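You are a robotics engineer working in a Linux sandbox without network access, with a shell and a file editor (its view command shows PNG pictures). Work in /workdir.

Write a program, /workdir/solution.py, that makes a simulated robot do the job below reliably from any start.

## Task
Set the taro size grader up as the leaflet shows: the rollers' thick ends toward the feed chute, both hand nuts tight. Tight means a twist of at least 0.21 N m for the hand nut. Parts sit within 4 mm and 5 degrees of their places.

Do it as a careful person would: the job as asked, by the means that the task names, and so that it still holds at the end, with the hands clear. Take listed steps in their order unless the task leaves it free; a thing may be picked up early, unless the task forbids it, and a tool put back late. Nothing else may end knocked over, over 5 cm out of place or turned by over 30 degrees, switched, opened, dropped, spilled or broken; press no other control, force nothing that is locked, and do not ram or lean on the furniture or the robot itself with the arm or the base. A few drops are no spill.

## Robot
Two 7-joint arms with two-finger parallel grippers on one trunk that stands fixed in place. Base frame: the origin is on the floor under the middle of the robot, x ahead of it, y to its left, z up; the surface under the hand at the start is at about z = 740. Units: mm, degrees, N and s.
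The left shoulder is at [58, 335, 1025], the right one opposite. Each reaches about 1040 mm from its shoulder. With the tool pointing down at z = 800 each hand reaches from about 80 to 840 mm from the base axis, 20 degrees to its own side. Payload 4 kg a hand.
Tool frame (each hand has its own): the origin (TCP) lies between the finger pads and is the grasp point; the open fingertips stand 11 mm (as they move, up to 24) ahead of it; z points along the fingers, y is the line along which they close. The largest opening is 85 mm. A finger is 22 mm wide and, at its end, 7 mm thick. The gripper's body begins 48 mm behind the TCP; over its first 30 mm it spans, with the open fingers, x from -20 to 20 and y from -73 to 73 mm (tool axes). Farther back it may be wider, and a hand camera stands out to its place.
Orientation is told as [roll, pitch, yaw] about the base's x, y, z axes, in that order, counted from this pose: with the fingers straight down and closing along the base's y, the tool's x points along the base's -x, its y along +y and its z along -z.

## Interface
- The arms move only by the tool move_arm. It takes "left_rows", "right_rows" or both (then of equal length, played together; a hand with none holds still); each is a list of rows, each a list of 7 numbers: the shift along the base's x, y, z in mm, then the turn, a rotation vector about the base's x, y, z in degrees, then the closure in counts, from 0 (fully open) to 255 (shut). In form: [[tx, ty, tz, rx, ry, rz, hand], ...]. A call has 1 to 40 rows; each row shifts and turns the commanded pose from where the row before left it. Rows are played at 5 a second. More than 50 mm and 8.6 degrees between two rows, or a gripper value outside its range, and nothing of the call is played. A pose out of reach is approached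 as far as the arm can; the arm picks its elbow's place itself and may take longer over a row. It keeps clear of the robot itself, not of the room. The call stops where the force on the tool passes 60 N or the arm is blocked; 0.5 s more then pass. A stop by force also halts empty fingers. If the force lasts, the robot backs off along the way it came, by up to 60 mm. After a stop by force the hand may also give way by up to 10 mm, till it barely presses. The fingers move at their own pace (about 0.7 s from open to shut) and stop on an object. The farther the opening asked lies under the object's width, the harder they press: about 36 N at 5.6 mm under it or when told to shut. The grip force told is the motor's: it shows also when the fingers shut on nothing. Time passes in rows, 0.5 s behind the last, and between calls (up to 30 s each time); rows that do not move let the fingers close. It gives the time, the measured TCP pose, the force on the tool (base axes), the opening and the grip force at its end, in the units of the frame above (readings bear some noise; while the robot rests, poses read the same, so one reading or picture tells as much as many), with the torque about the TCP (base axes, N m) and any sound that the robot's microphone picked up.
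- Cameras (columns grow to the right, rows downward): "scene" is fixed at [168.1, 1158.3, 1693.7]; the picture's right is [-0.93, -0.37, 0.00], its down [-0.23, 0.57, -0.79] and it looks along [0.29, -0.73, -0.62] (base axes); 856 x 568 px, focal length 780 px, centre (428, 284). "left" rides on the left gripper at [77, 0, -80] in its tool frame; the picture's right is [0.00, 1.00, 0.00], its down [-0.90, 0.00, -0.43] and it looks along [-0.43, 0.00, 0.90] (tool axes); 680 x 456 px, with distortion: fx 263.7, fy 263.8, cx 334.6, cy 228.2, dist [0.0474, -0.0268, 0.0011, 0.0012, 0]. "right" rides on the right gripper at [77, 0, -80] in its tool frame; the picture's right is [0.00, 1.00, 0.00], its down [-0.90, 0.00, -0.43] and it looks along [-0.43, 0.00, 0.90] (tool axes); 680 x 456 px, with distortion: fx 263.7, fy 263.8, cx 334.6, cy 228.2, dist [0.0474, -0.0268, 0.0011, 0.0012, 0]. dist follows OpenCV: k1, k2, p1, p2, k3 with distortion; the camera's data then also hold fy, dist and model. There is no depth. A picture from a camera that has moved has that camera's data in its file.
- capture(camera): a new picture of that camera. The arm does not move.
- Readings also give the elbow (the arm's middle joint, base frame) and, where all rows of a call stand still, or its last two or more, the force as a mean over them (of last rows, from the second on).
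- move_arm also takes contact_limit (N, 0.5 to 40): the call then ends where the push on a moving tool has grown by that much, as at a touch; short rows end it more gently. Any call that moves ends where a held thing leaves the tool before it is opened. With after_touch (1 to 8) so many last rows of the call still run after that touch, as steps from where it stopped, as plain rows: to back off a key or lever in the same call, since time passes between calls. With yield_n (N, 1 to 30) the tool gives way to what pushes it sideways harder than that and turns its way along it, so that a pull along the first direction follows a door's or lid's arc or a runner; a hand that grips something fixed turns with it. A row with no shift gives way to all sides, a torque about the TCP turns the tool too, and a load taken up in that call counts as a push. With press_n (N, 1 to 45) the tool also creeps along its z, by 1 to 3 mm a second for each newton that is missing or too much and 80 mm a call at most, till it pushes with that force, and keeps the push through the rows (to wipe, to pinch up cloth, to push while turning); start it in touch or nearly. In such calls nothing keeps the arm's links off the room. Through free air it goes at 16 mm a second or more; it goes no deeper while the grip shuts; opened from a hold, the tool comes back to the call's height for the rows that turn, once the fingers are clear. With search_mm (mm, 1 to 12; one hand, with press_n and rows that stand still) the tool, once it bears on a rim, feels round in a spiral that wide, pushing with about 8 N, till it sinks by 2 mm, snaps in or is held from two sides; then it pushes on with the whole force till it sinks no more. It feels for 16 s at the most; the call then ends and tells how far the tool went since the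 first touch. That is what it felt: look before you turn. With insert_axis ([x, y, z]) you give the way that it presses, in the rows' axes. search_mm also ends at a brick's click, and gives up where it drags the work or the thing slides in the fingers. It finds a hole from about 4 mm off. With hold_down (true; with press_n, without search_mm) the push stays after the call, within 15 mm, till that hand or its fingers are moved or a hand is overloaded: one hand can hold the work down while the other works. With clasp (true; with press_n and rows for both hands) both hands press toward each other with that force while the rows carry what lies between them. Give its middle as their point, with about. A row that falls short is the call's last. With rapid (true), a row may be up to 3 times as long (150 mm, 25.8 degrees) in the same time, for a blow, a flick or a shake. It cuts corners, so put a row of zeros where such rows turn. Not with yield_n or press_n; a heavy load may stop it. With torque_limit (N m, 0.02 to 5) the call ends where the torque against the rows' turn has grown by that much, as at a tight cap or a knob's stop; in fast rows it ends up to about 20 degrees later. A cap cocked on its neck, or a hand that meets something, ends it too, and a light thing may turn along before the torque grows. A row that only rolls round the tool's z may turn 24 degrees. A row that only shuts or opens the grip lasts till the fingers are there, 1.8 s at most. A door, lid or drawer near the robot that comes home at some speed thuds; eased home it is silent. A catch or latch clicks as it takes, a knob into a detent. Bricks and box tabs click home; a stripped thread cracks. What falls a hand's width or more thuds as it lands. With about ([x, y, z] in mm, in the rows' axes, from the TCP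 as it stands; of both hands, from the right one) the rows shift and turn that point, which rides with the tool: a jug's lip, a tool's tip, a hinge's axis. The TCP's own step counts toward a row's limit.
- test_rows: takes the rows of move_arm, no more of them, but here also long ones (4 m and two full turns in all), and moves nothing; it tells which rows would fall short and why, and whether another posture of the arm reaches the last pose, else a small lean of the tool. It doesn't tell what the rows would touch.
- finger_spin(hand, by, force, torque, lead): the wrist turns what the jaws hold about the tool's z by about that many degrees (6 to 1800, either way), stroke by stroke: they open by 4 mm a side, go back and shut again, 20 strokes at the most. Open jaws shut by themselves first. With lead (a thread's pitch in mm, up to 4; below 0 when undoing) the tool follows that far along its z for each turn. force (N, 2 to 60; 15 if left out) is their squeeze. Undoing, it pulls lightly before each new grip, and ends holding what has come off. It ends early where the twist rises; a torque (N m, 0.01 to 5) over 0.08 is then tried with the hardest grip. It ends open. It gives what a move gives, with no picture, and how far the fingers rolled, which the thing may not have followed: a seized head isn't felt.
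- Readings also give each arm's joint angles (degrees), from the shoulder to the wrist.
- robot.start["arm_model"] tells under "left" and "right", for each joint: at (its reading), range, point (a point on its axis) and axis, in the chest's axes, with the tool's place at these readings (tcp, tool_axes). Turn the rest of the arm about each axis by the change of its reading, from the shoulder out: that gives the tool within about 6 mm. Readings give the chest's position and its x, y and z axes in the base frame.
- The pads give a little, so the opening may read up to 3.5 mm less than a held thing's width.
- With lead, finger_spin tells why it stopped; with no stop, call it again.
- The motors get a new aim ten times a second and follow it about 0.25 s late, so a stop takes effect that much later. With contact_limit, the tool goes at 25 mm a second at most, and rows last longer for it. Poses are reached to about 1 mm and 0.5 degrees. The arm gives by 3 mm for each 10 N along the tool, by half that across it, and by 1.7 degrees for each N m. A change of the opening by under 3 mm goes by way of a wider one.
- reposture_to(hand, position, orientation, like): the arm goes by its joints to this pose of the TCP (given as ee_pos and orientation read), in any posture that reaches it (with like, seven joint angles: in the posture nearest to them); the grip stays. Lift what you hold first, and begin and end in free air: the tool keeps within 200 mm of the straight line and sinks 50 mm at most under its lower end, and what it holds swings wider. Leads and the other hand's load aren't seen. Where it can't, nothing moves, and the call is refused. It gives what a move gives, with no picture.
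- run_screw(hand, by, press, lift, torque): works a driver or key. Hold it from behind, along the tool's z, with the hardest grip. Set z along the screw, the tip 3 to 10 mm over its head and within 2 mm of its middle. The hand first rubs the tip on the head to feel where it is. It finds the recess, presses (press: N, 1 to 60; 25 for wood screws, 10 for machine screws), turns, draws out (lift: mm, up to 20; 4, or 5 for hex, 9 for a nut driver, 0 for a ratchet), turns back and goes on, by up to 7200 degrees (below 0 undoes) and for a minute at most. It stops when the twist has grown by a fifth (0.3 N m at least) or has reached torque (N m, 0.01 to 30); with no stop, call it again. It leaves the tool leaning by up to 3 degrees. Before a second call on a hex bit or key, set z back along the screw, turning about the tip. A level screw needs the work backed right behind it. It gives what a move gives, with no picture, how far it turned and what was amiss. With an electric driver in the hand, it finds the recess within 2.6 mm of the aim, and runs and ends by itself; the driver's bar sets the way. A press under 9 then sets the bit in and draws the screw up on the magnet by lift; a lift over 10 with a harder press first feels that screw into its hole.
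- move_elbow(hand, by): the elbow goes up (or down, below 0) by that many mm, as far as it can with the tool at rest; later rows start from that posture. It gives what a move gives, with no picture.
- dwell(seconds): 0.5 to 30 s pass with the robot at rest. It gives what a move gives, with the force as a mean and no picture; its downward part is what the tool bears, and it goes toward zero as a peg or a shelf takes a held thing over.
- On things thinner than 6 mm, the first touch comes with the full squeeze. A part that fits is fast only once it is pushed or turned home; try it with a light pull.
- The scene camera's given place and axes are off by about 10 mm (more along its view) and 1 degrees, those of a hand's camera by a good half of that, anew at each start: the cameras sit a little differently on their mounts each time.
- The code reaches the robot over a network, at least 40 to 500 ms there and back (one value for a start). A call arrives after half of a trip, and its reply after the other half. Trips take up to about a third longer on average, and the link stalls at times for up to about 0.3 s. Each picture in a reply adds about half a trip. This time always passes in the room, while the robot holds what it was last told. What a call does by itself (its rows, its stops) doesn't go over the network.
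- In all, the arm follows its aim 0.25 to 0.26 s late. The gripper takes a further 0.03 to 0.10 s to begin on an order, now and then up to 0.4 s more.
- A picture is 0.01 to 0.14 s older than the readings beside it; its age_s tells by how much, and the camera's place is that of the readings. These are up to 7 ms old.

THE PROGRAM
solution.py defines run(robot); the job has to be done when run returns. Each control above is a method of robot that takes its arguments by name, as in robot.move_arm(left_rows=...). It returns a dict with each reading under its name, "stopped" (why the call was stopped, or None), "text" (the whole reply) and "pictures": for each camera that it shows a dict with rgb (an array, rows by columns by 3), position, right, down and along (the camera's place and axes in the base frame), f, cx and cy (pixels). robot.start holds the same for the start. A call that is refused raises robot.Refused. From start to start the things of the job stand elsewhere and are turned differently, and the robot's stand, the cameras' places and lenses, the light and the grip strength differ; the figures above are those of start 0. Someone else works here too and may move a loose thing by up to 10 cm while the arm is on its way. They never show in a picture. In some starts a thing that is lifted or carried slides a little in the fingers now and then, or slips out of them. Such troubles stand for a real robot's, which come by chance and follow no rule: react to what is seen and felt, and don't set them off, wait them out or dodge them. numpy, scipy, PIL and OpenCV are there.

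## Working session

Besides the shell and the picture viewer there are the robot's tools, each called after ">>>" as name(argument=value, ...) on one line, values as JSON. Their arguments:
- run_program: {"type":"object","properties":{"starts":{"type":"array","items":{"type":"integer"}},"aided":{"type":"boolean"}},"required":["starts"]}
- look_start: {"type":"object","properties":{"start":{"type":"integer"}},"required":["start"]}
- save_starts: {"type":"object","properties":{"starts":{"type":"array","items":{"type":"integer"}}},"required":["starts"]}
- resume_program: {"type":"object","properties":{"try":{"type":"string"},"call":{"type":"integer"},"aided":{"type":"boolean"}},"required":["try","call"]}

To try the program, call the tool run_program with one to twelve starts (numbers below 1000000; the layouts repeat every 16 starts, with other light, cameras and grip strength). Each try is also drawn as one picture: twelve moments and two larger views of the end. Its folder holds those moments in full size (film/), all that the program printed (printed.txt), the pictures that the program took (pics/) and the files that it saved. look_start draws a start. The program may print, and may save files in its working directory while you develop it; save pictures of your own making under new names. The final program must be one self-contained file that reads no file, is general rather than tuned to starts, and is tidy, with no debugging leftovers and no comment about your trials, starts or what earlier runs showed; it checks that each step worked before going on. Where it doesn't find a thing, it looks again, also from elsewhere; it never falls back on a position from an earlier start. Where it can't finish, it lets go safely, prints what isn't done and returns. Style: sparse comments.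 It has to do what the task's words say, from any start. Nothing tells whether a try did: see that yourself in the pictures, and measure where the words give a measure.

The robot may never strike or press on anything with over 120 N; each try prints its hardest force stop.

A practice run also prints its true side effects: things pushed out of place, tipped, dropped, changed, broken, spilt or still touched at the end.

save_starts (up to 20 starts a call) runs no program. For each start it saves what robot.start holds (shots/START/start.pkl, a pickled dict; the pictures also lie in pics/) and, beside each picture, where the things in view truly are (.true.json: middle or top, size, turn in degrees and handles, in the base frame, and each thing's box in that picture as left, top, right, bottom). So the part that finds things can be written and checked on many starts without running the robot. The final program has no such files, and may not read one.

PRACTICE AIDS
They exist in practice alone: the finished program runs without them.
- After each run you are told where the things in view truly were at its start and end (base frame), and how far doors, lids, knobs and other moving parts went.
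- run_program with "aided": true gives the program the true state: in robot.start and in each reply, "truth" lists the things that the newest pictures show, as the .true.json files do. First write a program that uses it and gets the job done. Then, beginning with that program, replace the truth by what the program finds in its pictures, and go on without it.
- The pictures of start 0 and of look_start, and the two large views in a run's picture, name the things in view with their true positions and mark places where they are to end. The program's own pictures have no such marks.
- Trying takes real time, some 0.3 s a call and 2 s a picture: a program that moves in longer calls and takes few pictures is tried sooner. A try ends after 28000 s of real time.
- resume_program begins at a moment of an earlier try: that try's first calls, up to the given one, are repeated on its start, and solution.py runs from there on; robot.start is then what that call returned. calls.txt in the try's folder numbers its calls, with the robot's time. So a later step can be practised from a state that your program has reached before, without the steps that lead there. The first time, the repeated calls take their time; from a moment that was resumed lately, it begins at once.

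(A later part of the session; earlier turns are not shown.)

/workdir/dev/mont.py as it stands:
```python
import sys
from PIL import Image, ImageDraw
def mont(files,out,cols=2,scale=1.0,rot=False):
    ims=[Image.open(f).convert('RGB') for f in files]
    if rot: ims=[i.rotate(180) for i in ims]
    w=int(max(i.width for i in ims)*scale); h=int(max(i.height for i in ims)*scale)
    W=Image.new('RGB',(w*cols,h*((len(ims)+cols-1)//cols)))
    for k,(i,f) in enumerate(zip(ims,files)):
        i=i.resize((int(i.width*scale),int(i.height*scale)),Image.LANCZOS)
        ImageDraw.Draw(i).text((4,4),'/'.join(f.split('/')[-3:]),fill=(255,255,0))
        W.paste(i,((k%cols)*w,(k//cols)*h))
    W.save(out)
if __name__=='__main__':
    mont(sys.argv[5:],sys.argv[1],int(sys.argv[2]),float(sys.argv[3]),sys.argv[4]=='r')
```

```bash
cd /workdir; cat > /tmp/t.py <<'E'
import sys; sys.path.insert(0,'dev')
from ba import *
for s in S: print(s['hand'],s['tag'],s['pos'],s['ori'],np.round(s['Rt'].T@(s['pc']-s['pos']),2),s['pic']['age_s'])
E
python3 /tmp/t.py; python3 - <<'E'
import pickle,numpy as np,os
from scipy.spatial.transform import Rotation as Rot
R0=np.diag([-1.,1.,-1.])
for s in sorted(map(int,os.listdir('/workdir/shots'))):
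    d=pickle.load(open(f'/workdir/shots/{s}/start.pkl','rb'))
    o=[]
    for h in ['left','right']:
        R=Rot.from_euler('xyz',d[h+'_orientation'],degrees=True).as_matrix()@R0
        p=d['pictures'][h]
        o.append(np.round(R.T@(p['position']-np.array(d[h+'_ee_pos'])),1)); o.append((p['f'],p['cx'],p['cy'],p['dist'][0])); o.append(d[h+'_grip_width'])
    print(s,*o)
E
```

```text
left leaflet [699.7, 61.3, 1000.8] [0.1, -34.8, 0.0] [ 77.1    0.74 -81.11] 0.045
left leaflet [829.9, 58.0, 889.4] [0.0, -35.0, 0.0] [ 77.02   0.7  -80.91] 0.037
left leaflet [835.5, 0.2, 889.4] [0.0, -35.0, 0.0] [ 76.65   0.8  -81.26] 0.054
left leaflet [835.5, -28.8, 959.7] [0.0, -35.0, 0.0] [ 77.1    0.7  -80.97] 0.037
left leaflet [839.4, 61.2, 960.7] [-0.1, -35.0, 0.0] [ 77.32   0.66 -81.  ] 0.037
left leaflet [697.5, 60.0, 998.6] [0.0, -35.2, 0.0] [ 76.93   0.6  -81.43] 0.029
left frame [662.2, 59.3, 961.7] [0.1, 0.0, 0.1] [ 77.6    0.58 -80.8 ] 0.044
left frame [690.7, 196.6, 947.8] [0.0, 0.0, 0.1] [ 77.4    0.34 -80.7 ] 0.036
left frame [680.2, 122.1, 951.8] [0.0, 0.1, 44.7] [ 77.08   0.73 -80.47] 0.037
left frame [659.9, 200.3, 950.0] [-0.2, -0.2, 90.1] [ 76.52   0.75 -80.77] 0.052
left frame [669.7, 59.8, 950.1] [0.2, 0.0, 90.1] [ 76.     0.52 -81.  ] 0.054
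left frame [680.0, 250.9, 959.0] [0.1, 0.2, 135.1] [ 75.8    0.41 -80.84] 0.045
left frame [640.9, 199.8, 950.6] [-0.2, 0.0, 179.7] [ 76.4   -0.78 -80.8 ] 0.036
left frame [638.5, 46.4, 949.7] [-0.2, -0.1, -179.8] [ 76.36  -0.62 -80.93] 0.051
left frame [661.7, 122.6, 949.7] [0.4, -0.1, -134.8] [ 76.66  -0.87 -80.64] 0.042
left frame [680.4, 200.6, 948.9] [-0.1, 0.1, -90.3] [ 77.64  -0.85 -81.06] 0.033
left frame [678.1, 59.7, 950.1] [-0.1, 0.1, -89.8] [ 77.24  -0.77 -80.66] 0.039
left frame [680.2, 330.6, 951.1] [0.0, -0.3, -89.9] [ 77.48  -0.66 -80.61] 0.043
left frame [681.9, 228.7, 959.8] [0.2, -25.0, -90.1] [ 77.05  -0.4  -80.84] 0.035
left frame [678.8, 230.5, 960.4] [-0.2, 25.1, -90.0] [ 77.84  -0.68 -80.37] 0.049
left frame [680.3, 230.8, 959.4] [25.3, 0.1, -89.9] [ 77.19   0.1  -81.1 ] 0.031
left frame [637.9, 230.0, 959.5] [-19.9, 0.0, -90.1] [ 77.55  -0.95 -80.38] 0.024
left chute [691.2, 420.0, 961.2] [-0.6, -0.1, -90.2] [ 77.26  -0.92 -80.93] 0.039
left chute [689.8, 420.6, 859.1] [0.3, 0.3, -89.7] [ 77.53  -0.57 -80.9 ] 0.055
left chute [660.3, 418.8, 859.8] [-0.3, -0.2, -160.1] [ 76.65  -0.54 -80.97] 0.032
left chute [659.9, 439.0, 859.9] [0.3, -0.1, 129.9] [ 76.11   0.43 -80.83] 0.045
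left chute [690.1, 441.4, 860.1] [-0.3, 0.1, 60.3] [ 76.77   1.11 -80.77] 0.024
left parts [393.4, 347.7, 861.3] [0.2, 0.1, 71.6] [ 76.6    0.45 -80.67] 0.045
left parts [393.1, 344.0, 799.9] [0.0, -0.1, 72.1] [ 76.32   0.84 -80.83] 0.038
left parts [393.5, 346.6, 799.2] [0.3, 0.0, 161.8] [ 7.609e+01  4.000e-02 -8.080e+01] 0.036
left parts [353.2, 127.0, 850.4] [-0.5, 0.0, 162.3] [ 76.15  -0.23 -80.5 ] 0.051
left parts [356.7, 126.8, 780.0] [0.3, 0.0, 161.8] [ 75.9   -0.21 -80.8 ] 0.054
left parts [355.6, 123.0, 779.4] [-0.3, -0.1, 72.0] [ 76.63   0.92 -81.14] 0.052
left parts [354.1, 126.7, 781.0] [0.0, 0.0, 0.1] [ 77.4    0.64 -80.8 ] 0.041
left parts [355.2, 127.0, 900.3] [0.0, 0.0, 0.1] [ 77.3    0.63 -80.7 ] 0.024
left parts [520.4, 198.3, 846.5] [0.0, 0.0, 0.1] [ 77.7    0.64 -80.6 ] 0.039
left parts [517.6, 50.8, 852.9] [0.3, 0.1, -0.3] [ 77.44   0.42 -80.86] 0.042
left parts [522.0, -118.4, 850.2] [-0.1, -0.1, 0.2] [ 77.36   0.73 -81.04] 0.034
left fingers [399.7, 248.9, 999.7] [0.2, 0.0, 20.3] [ 77.34   0.74 -80.6 ] 0.035
left fingers [400.0, 250.1, 999.6] [-0.3, 0.0, 19.8] [ 77.6    0.73 -80.9 ] 0.028
left fingers [400.2, 249.6, 999.4] [0.0, 0.0, 20.2] [ 77.59   0.52 -81.1 ] 0.044
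left fingers [399.6, 250.3, 1000.8] [0.0, 0.0, 19.7] [ 77.1    0.63 -80.5 ] 0.053
left fingers [399.9, 250.4, 999.6] [0.0, 0.0, 20.2] [ 77.52   0.71 -80.8 ] 0.046
left fingers [400.1, 249.5, 999.8] [0.0, 0.0, 20.2] [ 77.43   0.68 -80.5 ] 0.049
left fingers [400.1, 249.5, 999.9] [0.0, 0.0, 19.8] [ 77.2    0.48 -80.6 ] 0.031
left fingers [399.7, 250.7, 999.7] [0.0, -0.1, 19.8] [ 77.09   0.39 -81.03] 0.024
left fingers [399.9, 249.9, 1000.7] [0.0, 0.0, 20.3] [ 77.22   0.52 -80.5 ] 0.05
right frame [688.7, -162.3, 958.9] [0.0, 0.0, 0.0] [ 76.9   0.2 -78.9] 0.053
right frame [680.6, -100.7, 950.8] [-0.2, 0.0, -44.8] [ 76.93   0.28 -79.  ] 0.033
right frame [671.1, -159.5, 950.5] [0.3, 0.2, -90.0] [ 7.728e+01  1.000e-02 -7.873e+01] 0.044
right frame [639.5, -158.8, 949.9] [-0.1, -0.1, 180.0] [ 7.676e+01 -4.000e-02 -7.903e+01] 0.043
right frame [639.4, -51.3, 950.9] [0.0, -0.1, -180.0] [ 76.96   0.   -78.63] 0.035
right frame [670.1, -160.2, 949.1] [0.0, 0.0, 90.1] [ 7.68e+01 -7.00e-02 -7.85e+01] 0.033
right frame [658.9, -40.6, 948.2] [0.0, 0.1, 89.9] [ 76.74   0.17 -78.57] 0.026
right frame [558.1, -398.1, 949.1] [-0.1, 0.1, 89.9] [ 7.704e+01 -7.000e-02 -7.887e+01] 0.036
right frame [563.7, -400.9, 852.6] [0.0, -0.2, 126.9] [ 76.95   0.08 -78.87] 0.028
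right frame [559.6, -398.9, 848.6] [-0.1, 0.2, -142.8] [ 7.716e+01 -3.000e-02 -7.883e+01] 0.036
right frame [559.9, -397.9, 852.5] [0.4, -0.4, -52.6] [ 77.12   0.39 -78.74] 0.047
0 [ 77.7   0.4 -80.9] (263.7, 334.6, 228.2, np.float64(0.0474)) 85.3 [ 76.9   0.2 -78.7] (263.7, 334.6, 228.2, np.float64(0.0474)) 85.4
2 [ 76.2  -0.4 -80.9] (263.7, 334.6, 228.2, np.float64(0.0474)) 85.2 [ 77.1  -0.1 -78.5] (263.7, 334.6, 228.2, np.float64(0.0474)) 85.5
3 [ 77.5  -0.3 -80.7] (263.7, 334.6, 228.2, np.float64(0.0474)) 85.2 [ 77.    0.2 -78.8] (263.7, 334.6, 228.2, np.float64(0.0474)) 84.9
4 [ 76.6  -1.1 -80.9] (263.7, 334.6, 228.2, np.float64(0.0474)) 85.3 [ 77.1  -0.2 -78.5] (263.7, 334.6, 228.2, np.float64(0.0474)) 85.3
5 [ 76.2   0.5 -80.8] (263.7, 334.6, 228.2, np.float64(0.0474)) 85.2 [ 76.8  -0.3 -78.7] (263.7, 334.6, 228.2, np.float64(0.0474)) 85.3
6 [ 77.2   1.1 -81. ] (263.7, 334.6, 228.2, np.float64(0.0474)) 85.3 [ 76.6   0.  -78. ] (263.7, 334.6, 228.2, np.float64(0.0474)) 85.5
7 [ 77.1  -1.2 -80.9] (263.7, 334.6, 228.2, np.float64(0.0474)) 85.5 [ 76.9  -0.1 -78.6] (263.7, 334.6, 228.2, np.float64(0.0474)) 85.2
8 [ 76.2   0.2 -80.5] (263.7, 334.6, 228.2, np.float64(0.0474)) 85.2 [ 76.8   0.  -79. ] (263.7, 334.6, 228.2, np.float64(0.0474)) 85.2
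9 [ 76.9  -0.6 -80.6] (263.7, 334.6, 228.2, np.float64(0.0474)) 85.1 [ 74.6  -0.2 -74.2] (263.7, 334.6, 228.2, np.float64(0.0474)) 85.5
10 [ 78.    0.2 -81.1] (263.7, 334.6, 228.2, np.float64(0.0474)) 85.4 [ 76.9   0.3 -78.7] (263.7, 334.6, 228.2, np.float64(0.0474)) 85.3
11 [ 77.6   0.6 -80.9] (263.7, 334.6, 228.2, np.float64(0.0474)) 85.4 [ 76.6   0.  -78.4] (263.7, 334.6, 228.2, np.float64(0.0474)) 85.3
13 [ 77.7   0.8 -80.9] (263.7, 334.6, 228.2, np.float64(0.0474)) 85.1 [ 76.6   0.3 -79.1] (263.7, 334.6, 228.2, np.float64(0.0474)) 85.3
14 [ 76.9  -0.8 -80.8] (263.7, 334.6, 228.2, np.float64(0.0474)) 85.2 [ 76.9  -0.1 -78.9] (263.7, 334.6, 228.2, np.float64(0.0474)) 85.5
15 [ 76.3  -0.6 -80.8] (263.7, 334.6, 228.2, np.float64(0.0474)) 85.2 [ 77.    0.  -78.8] (263.7, 334.6, 228.2, np.float64(0.0474)) 85.3
17 [ 77.6   0.6 -80.8] (263.7, 334.6, 228.2, np.float64(0.0474)) 85.0 [ 76.6  -0.1 -78.9] (263.7, 334.6, 228.2, np.float64(0.0474)) 85.1
28 [ 77.9   0.2 -80.7] (263.7, 334.6, 228.2, np.float64(0.0474)) 85.3 [ 77.1   0.3 -79.3] (263.7, 334.6, 228.2, np.float64(0.0474)) 85.1
33 [ 76.    0.4 -81.1] (263.7, 334.6, 228.2, np.float64(0.0474)) 85.1 [ 76.8  -0.2 -78.7] (263.7, 334.6, 228.2, np.float64(0.0474)) 85.3
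```

```bash
cd /workdir; cat > dev/meas.py <<'E'
import sys; sys.path.insert(0,'dev')
from ba import *
import glob
names=sorted(glob.glob('runs/005_start0/pics/*_left.png'))[1:]+sorted(glob.glob('runs/005_start0/pics/*_right.png'))[1:]
V={int(n.split('/')[-1][:3]):s for n,s in zip(names,S)}
CAL={'left':[3.838,-3.338,1.828,-.291,.168,.235,.86,-.63,-.395]}
def cam(k):
    s=V[k]; x=np.array(CAL[s['hand']]); p=s['pic']
    return s['pc']+s['Rc']@x[:3], s['Rc']@Rot.from_rotvec(x[3:6],degrees=True).as_matrix(), np.array([[p['f']+x[6],0,p['cx']+x[7]],[0,p['fy']+x[6],p['cy']+x[8]],[0,0,1]]), np.array(p['dist'])
def ray(k,uv):
    P,R,K,D=cam(k); n=cv2.undistortPoints(np.array([[uv]],float),K,D).ravel(); d=R@np.r_[n,1]; return P,d/np.linalg.norm(d)
def tri(obs):
    A=np.zeros((3,3));b=np.zeros(3)
    for k,uv in obs.items():
        P,d=ray(k,uv); M=np.eye(3)-np.outer(d,d); A+=M; b+=M@P
    X=np.linalg.solve(A,b); return np.round(X,1),[round(float(np.linalg.norm(np.cross(X-ray(k,uv)[0],ray(k,uv)[1]))),1) for k,uv in obs.items()]
def onz(k,uv,z):
    P,d=ray(k,uv); return np.round(P+d*(z-P[2])/d[2],1)
def proj(k,X):
    P,R,K,D=cam(k); c=(X-P)@R
    return cv2.projectPoints(c.reshape(-1,1,3),np.zeros(3),np.zeros(3),K,D)[0].reshape(X.shape[:-1]+(2,))
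def ortho(k,o,u,v,n,m,s):
    a,b=np.meshgrid(np.arange(n)*s,np.arange(m)*s); X=np.array(o)+a[...,None]*np.array(u)+b[...,None]*np.array(v)
    q=proj(k,X).astype(np.float32); return cv2.remap(V[k]['pic']['rgb'],q[...,0],q[...,1],cv2.INTER_CUBIC)
if __name__=='__main__':
    print('tray',tri({19:(379,170),24:(349,275)}),tri({19:(562,168),24:(348,373)}),tri({19:(510,306),24:(227,372)}),tri({19:(369,306),24:(205,273)}))
    print('plate',tri({24:(150,222),38:(469,237)}),tri({24:(403,221),38:(226,238)}),tri({24:(399,243),38:(219,214)}),tri({24:(155,243),38:(475,212)}))
    print('stud',tri({24:(387,250),38:(232,238),19:(341,127)}),tri({24:(166,239),38:(458,227)}))
    print('labels',[onz(17,uv,744) for uv in [(137,129),(140,145),(452,128),(449,145),(135,151),(169,252),(437,252),(452,151),(583,125)]])
E
python3 dev/meas.py
```

```text
tray (array([645.1, 225.4, 883.7]), [0.2, 0.2]) (array([644.2, 320.5, 884.5]), [0.2, 0.2]) (array([743.7, 325.3, 878.7]), [0.5, 0.5]) (array([740.8, 225.4, 881.3]), [0.4, 0.4])
plate (array([775.8, 194.8, 866. ]), [0.6, 0.6]) (array([608.8, 195.1, 864.8]), [0.3, 0.3]) (array([608.5, 212.7, 864.2]), [0.8, 0.8]) (array([778.1, 211.8, 863.6]), [1.4, 1.4])
stud (array([622.5, 205.3, 885.5]), [0.3, 0.7, 0.9]) (array([764.8, 204.8, 871.2]), [1.0, 1.0])
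labels [array([ 610.5, -138.8,  744. ]), array([ 626.4, -140.8,  744. ]), array([609.9, 187.3, 744. ]), array([626.8, 187.5, 744. ]), array([ 632.6, -148. ,  744. ]), array([ 757.9, -146. ,  744. ]), array([759.6, 197.1, 744. ]), array([633.1, 191.9, 744. ]), array([607.9, 320.5, 744. ])]
```

```bash
cd /workdir; cat > /tmp/t.py <<'E'
import sys; sys.path.insert(0,'dev')
from meas import *
def panel(k,o,u,v,W,H,s,ax):
    im=np.ascontiguousarray(ortho(k,o,u,v,int(W/s),int(H/s),s))
    for a,(d,L) in enumerate([(u,W),(v,H)]):
        i=int(np.argmax(np.abs(d))); sg=d[i]
        for t in range(int(min(o[i],o[i]+sg*L)),int(max(o[i],o[i]+sg*L))):
            if t%10==0:
                p=int(round((t-o[i])*sg/s))
                if a==0:
                    cv2.line(im,(p,0),(p,10),(255,0,0),1)
                    if t%20==0: cv2.putText(im,str(t),(p-12,22),0,.38,(255,0,0),1)
                else:
                    cv2.line(im,(0,p),(10,p),(255,0,0),1)
                    if t%20==0: cv2.putText(im,str(t),(12,p+4),0,.38,(255,0,0),1)
    cv2.putText(im,ax+str(k),(50,50),0,.6,(0,0,255),1)
    return im
if __name__=='__main__':
    a=[panel(k,[590,-180,744],[0,1,0],[1,0,0],520,200,.28,'z744 ') for k in (17,33)]
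    b=np.hstack([panel(k,[590,170,z],[0,1,0],[1,0,0],170,200,.28,f'z{z} ') for k,z in ((24,865),(19,865),(19,883))])
    b=np.pad(b,((0,0),(0,a[0].shape[1]-b.shape[1]),(0,0)))
    cv2.imwrite('/tmp/a.png',np.vstack(a+[b])[...,::-1])
    c=[np.hstack([panel(k,[590,y,905],[1,0,0],[0,0,-1],200,80,.21,f'y{y} ') for k,y in ks]) for ks in (((26,195),(24,195)),((40,-147),(26,204)),((26,225),(45,212)))]
    c.append(np.hstack([panel(k,[xx,150,905],[0,1,0],[0,0,-1],200,170,.21,f'x{xx} ') for k,xx in ((86,644),(19,644))]))
    cv2.imwrite('/tmp/b.png',np.vstack(c)[...,::-1])
E
cp /tmp/t.py dev/panel.py; python3 /tmp/t.py
```

```text
(no output)
```

View /tmp/a.png

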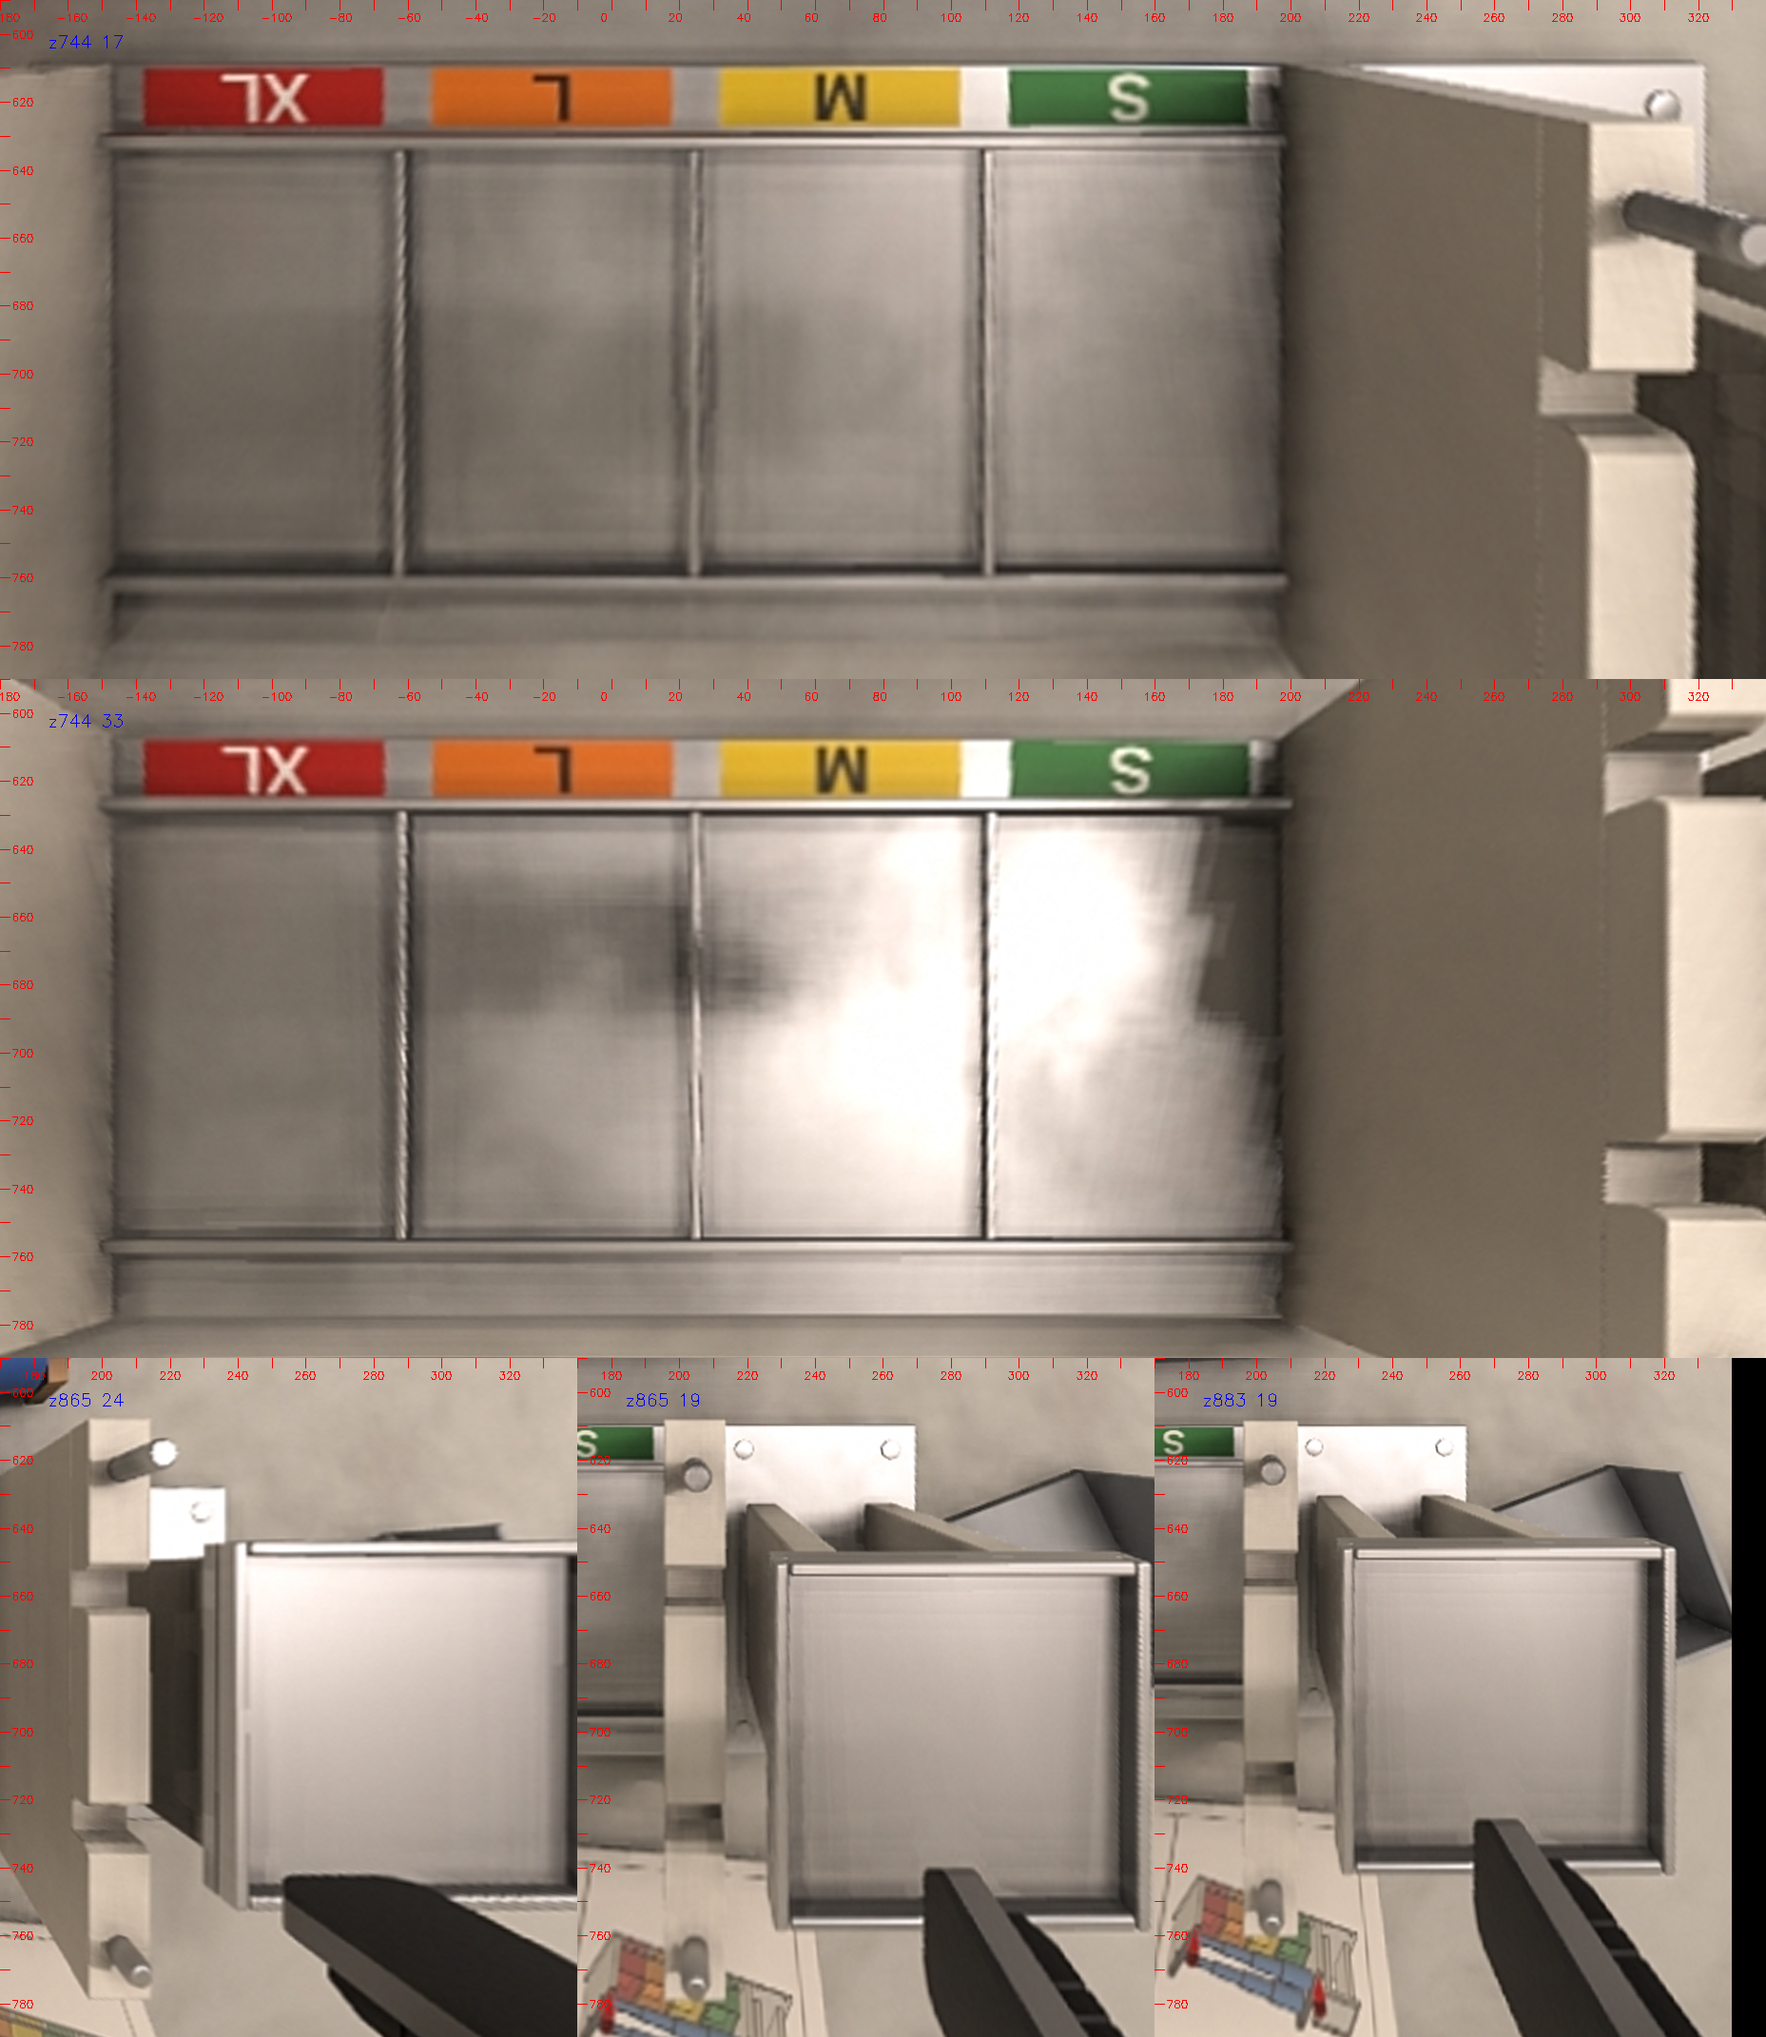

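View /tmp/b.png

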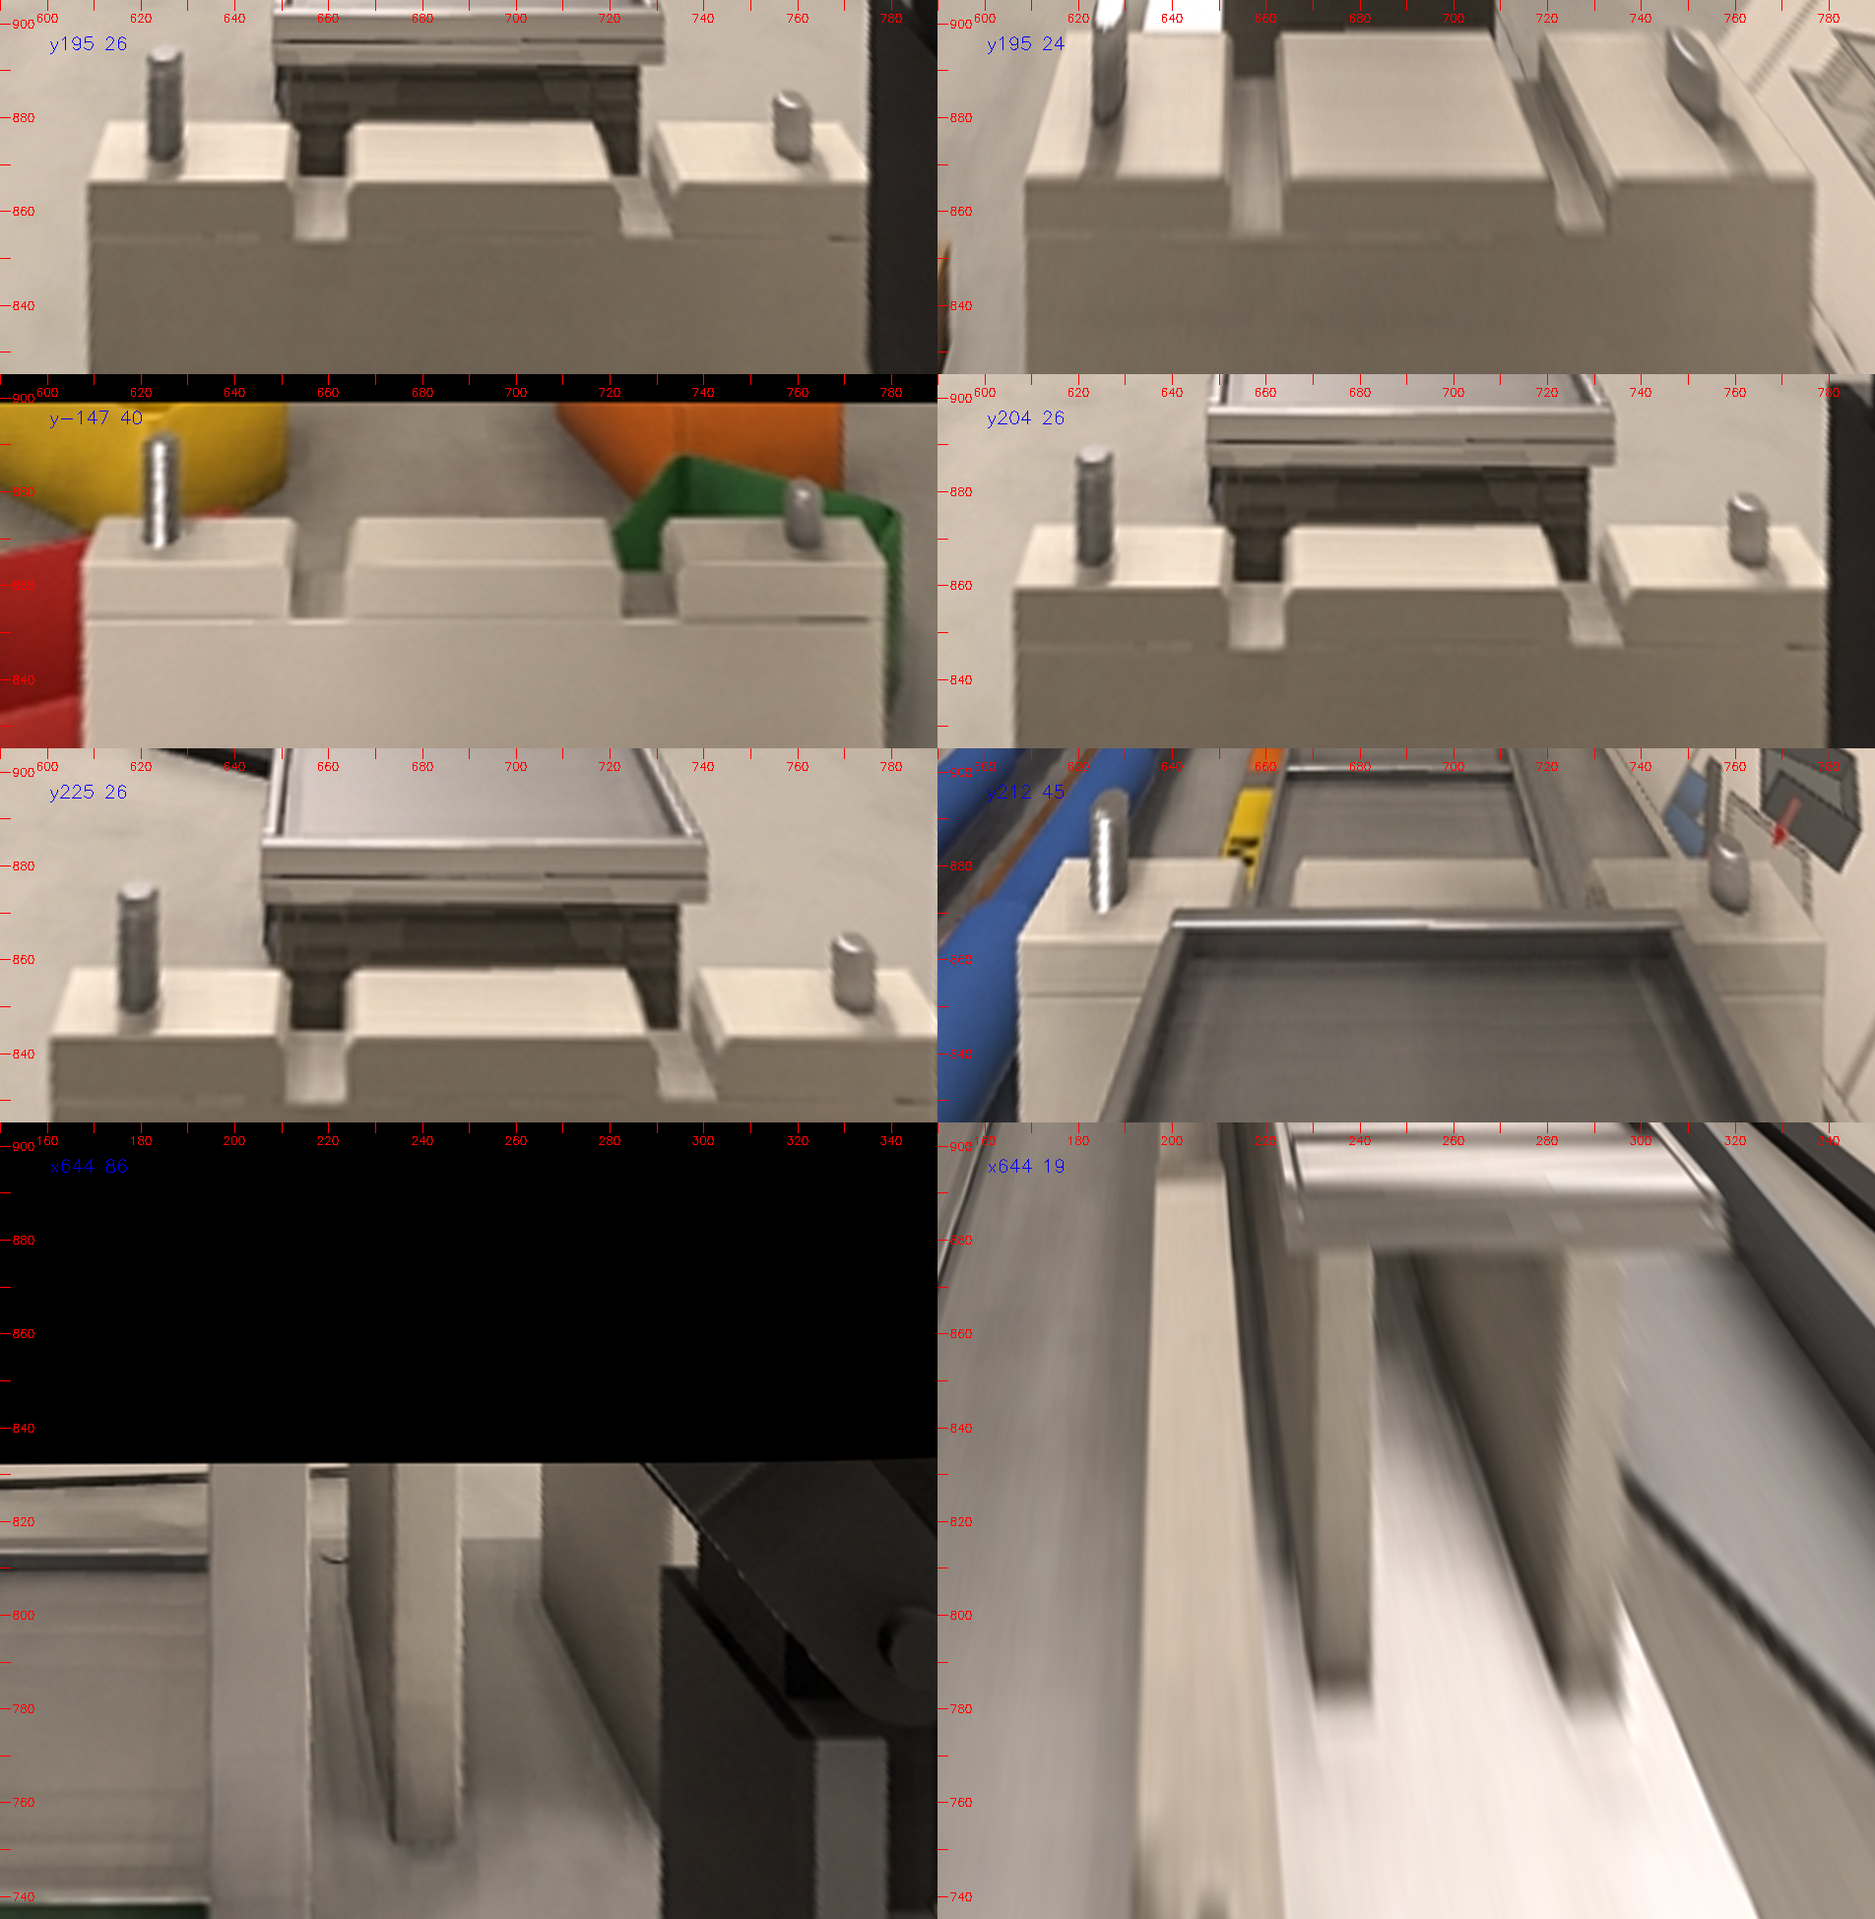

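```bash
cd /workdir; P=runs/005_start0/pics; python3 dev/mont.py /tmp/a.png 4 0.7 n shots/{2,3,4,5,6,7,8,9,10,11,13,14}/pics/000_left.png shots/{3,4,6,7,9,11,15,28}/pics/000_right.png; python3 dev/mont.py /tmp/b.png 3 0.9 n $P/{106,108,110,113,117,122}_left.png
```

```text
(no output)
```

View /tmp/a.png

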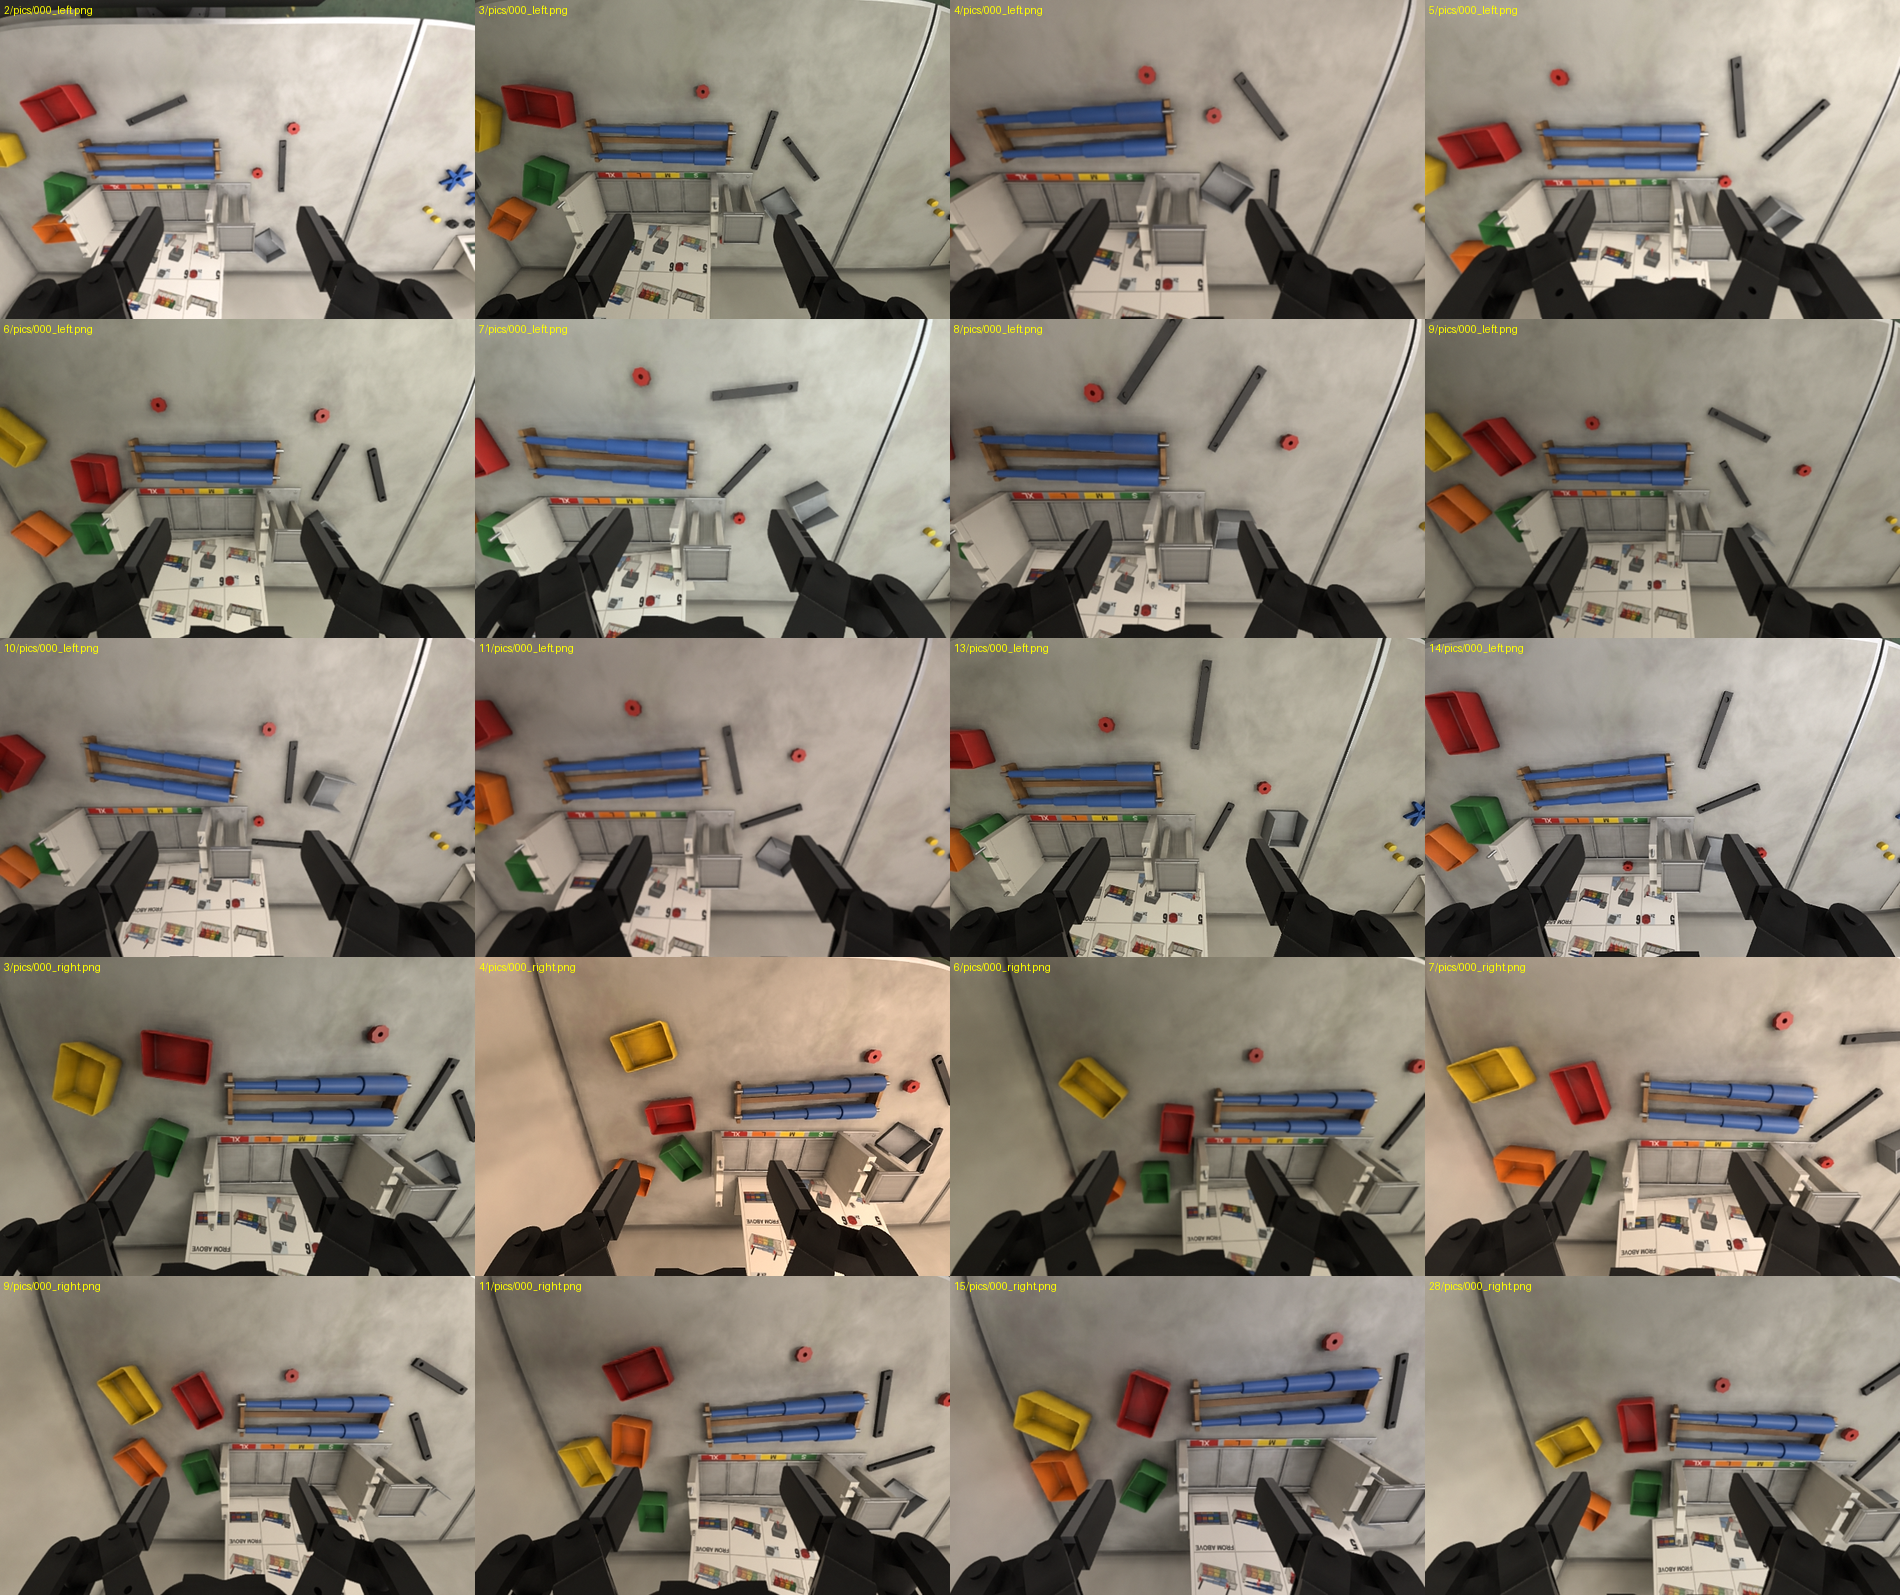

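View /tmp/b.png

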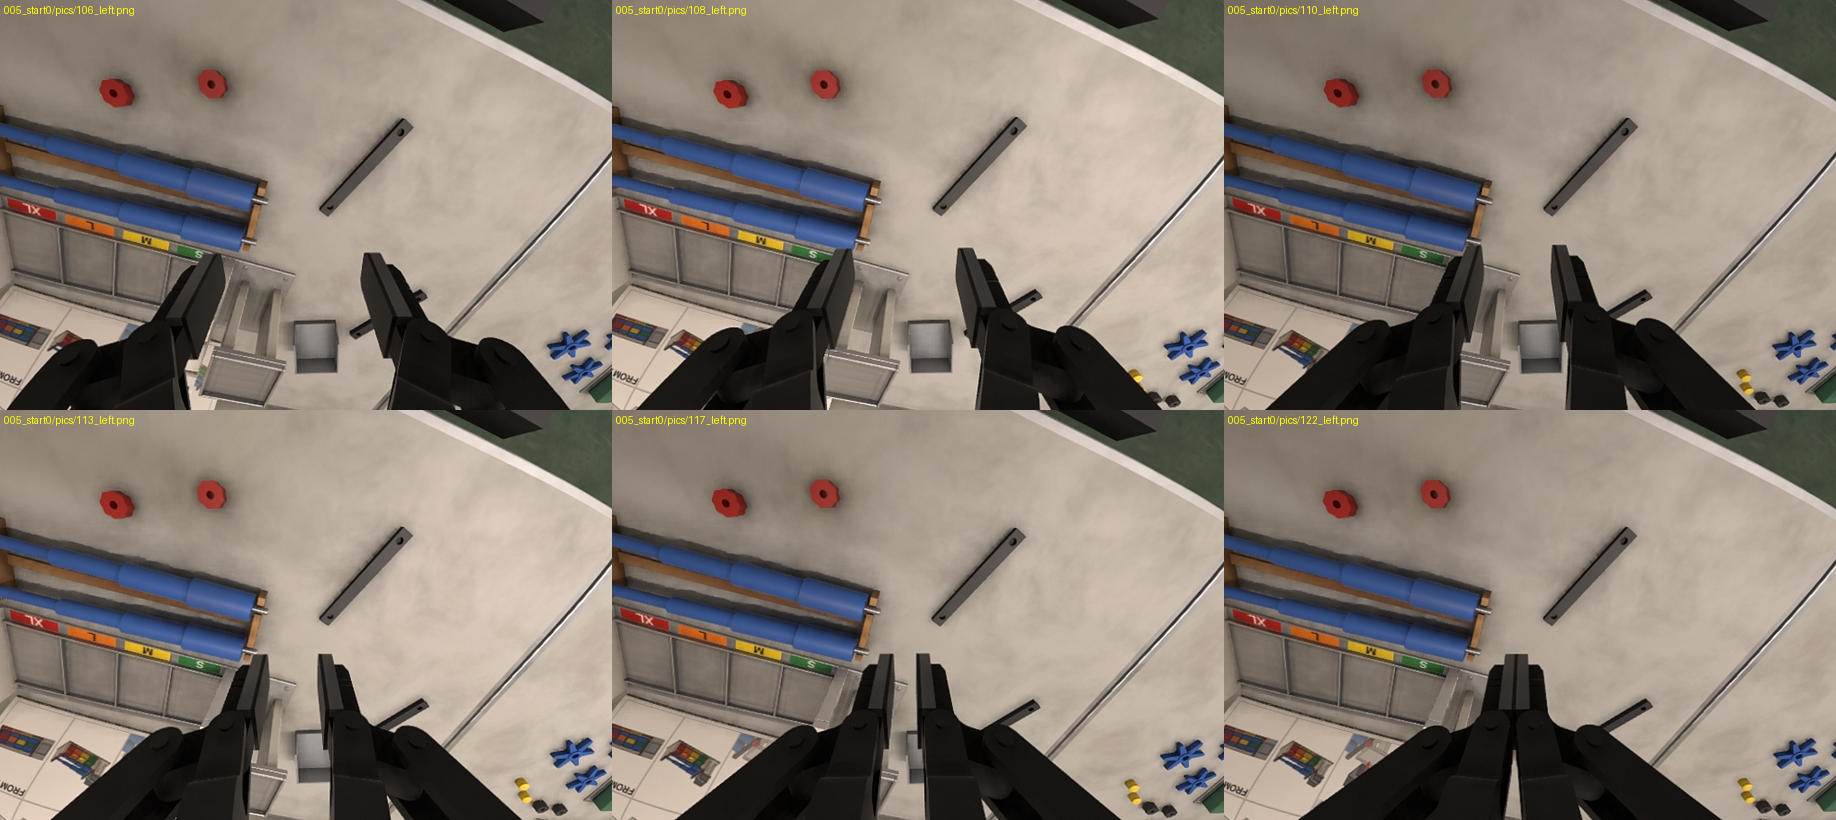

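```bash
cd /workdir; cat > /tmp/t.py <<'E'
import pickle,numpy as np,cv2,os
out=[]
for s in [0,4,7,10,11,13,14,15,17]:
    d=pickle.load(open(f'shots/{s}/start.pkl','rb'))
    xs=np.arange(150,1200,2.5); ys=np.arange(750,-800,-2.5)
    Y,X=np.meshgrid(ys,xs[::-1]); P=np.dstack([X,Y,np.full_like(X,740)])
    im=np.zeros(P.shape,np.uint8)
    for h in ['left','right']:
        p=d['pictures'][h]; R=np.array([p['right'],p['down'],p['along']]).T; c=(P-p['position'])@R
        n=c[...,:2]/c[...,2:]; r=(n**2).sum(-1,keepdims=True); q=(n*(1+.0474*r-.0268*r*r)*263.7+[334.6,228.2]).astype(np.float32)
        w=cv2.remap(p['rgb'],q[...,0],q[...,1],1); w[r[...,0]>2.8]=0
        m=(Y>0) if h=='left' else (Y<=0); im[m]=w[m]
    for y in range(-700,701,100): u=int((750-y)/2.5); cv2.line(im,(u,0),(u,420),(0,255,255),1) if y in(-600,600) else None; cv2.putText(im,str(y),(u-12,412),0,.35,(255,0,0),1)
    for x in range(200,1200,100): v=int((1200-x)/2.5); cv2.line(im,(0,v),(8,v),(255,0,0),1); cv2.putText(im,str(x),(10,v+4),0,.35,(255,0,0),1)
    cv2.putText(im,str(s),(300,20),0,.7,(255,255,0),2)
    out.append(im)
cv2.imwrite('/tmp/a.png',np.vstack([np.hstack(out[i:i+3]) for i in (0,3,6)])[...,::-1])
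E
python3 /tmp/t.py
```

```text
(no output)
```

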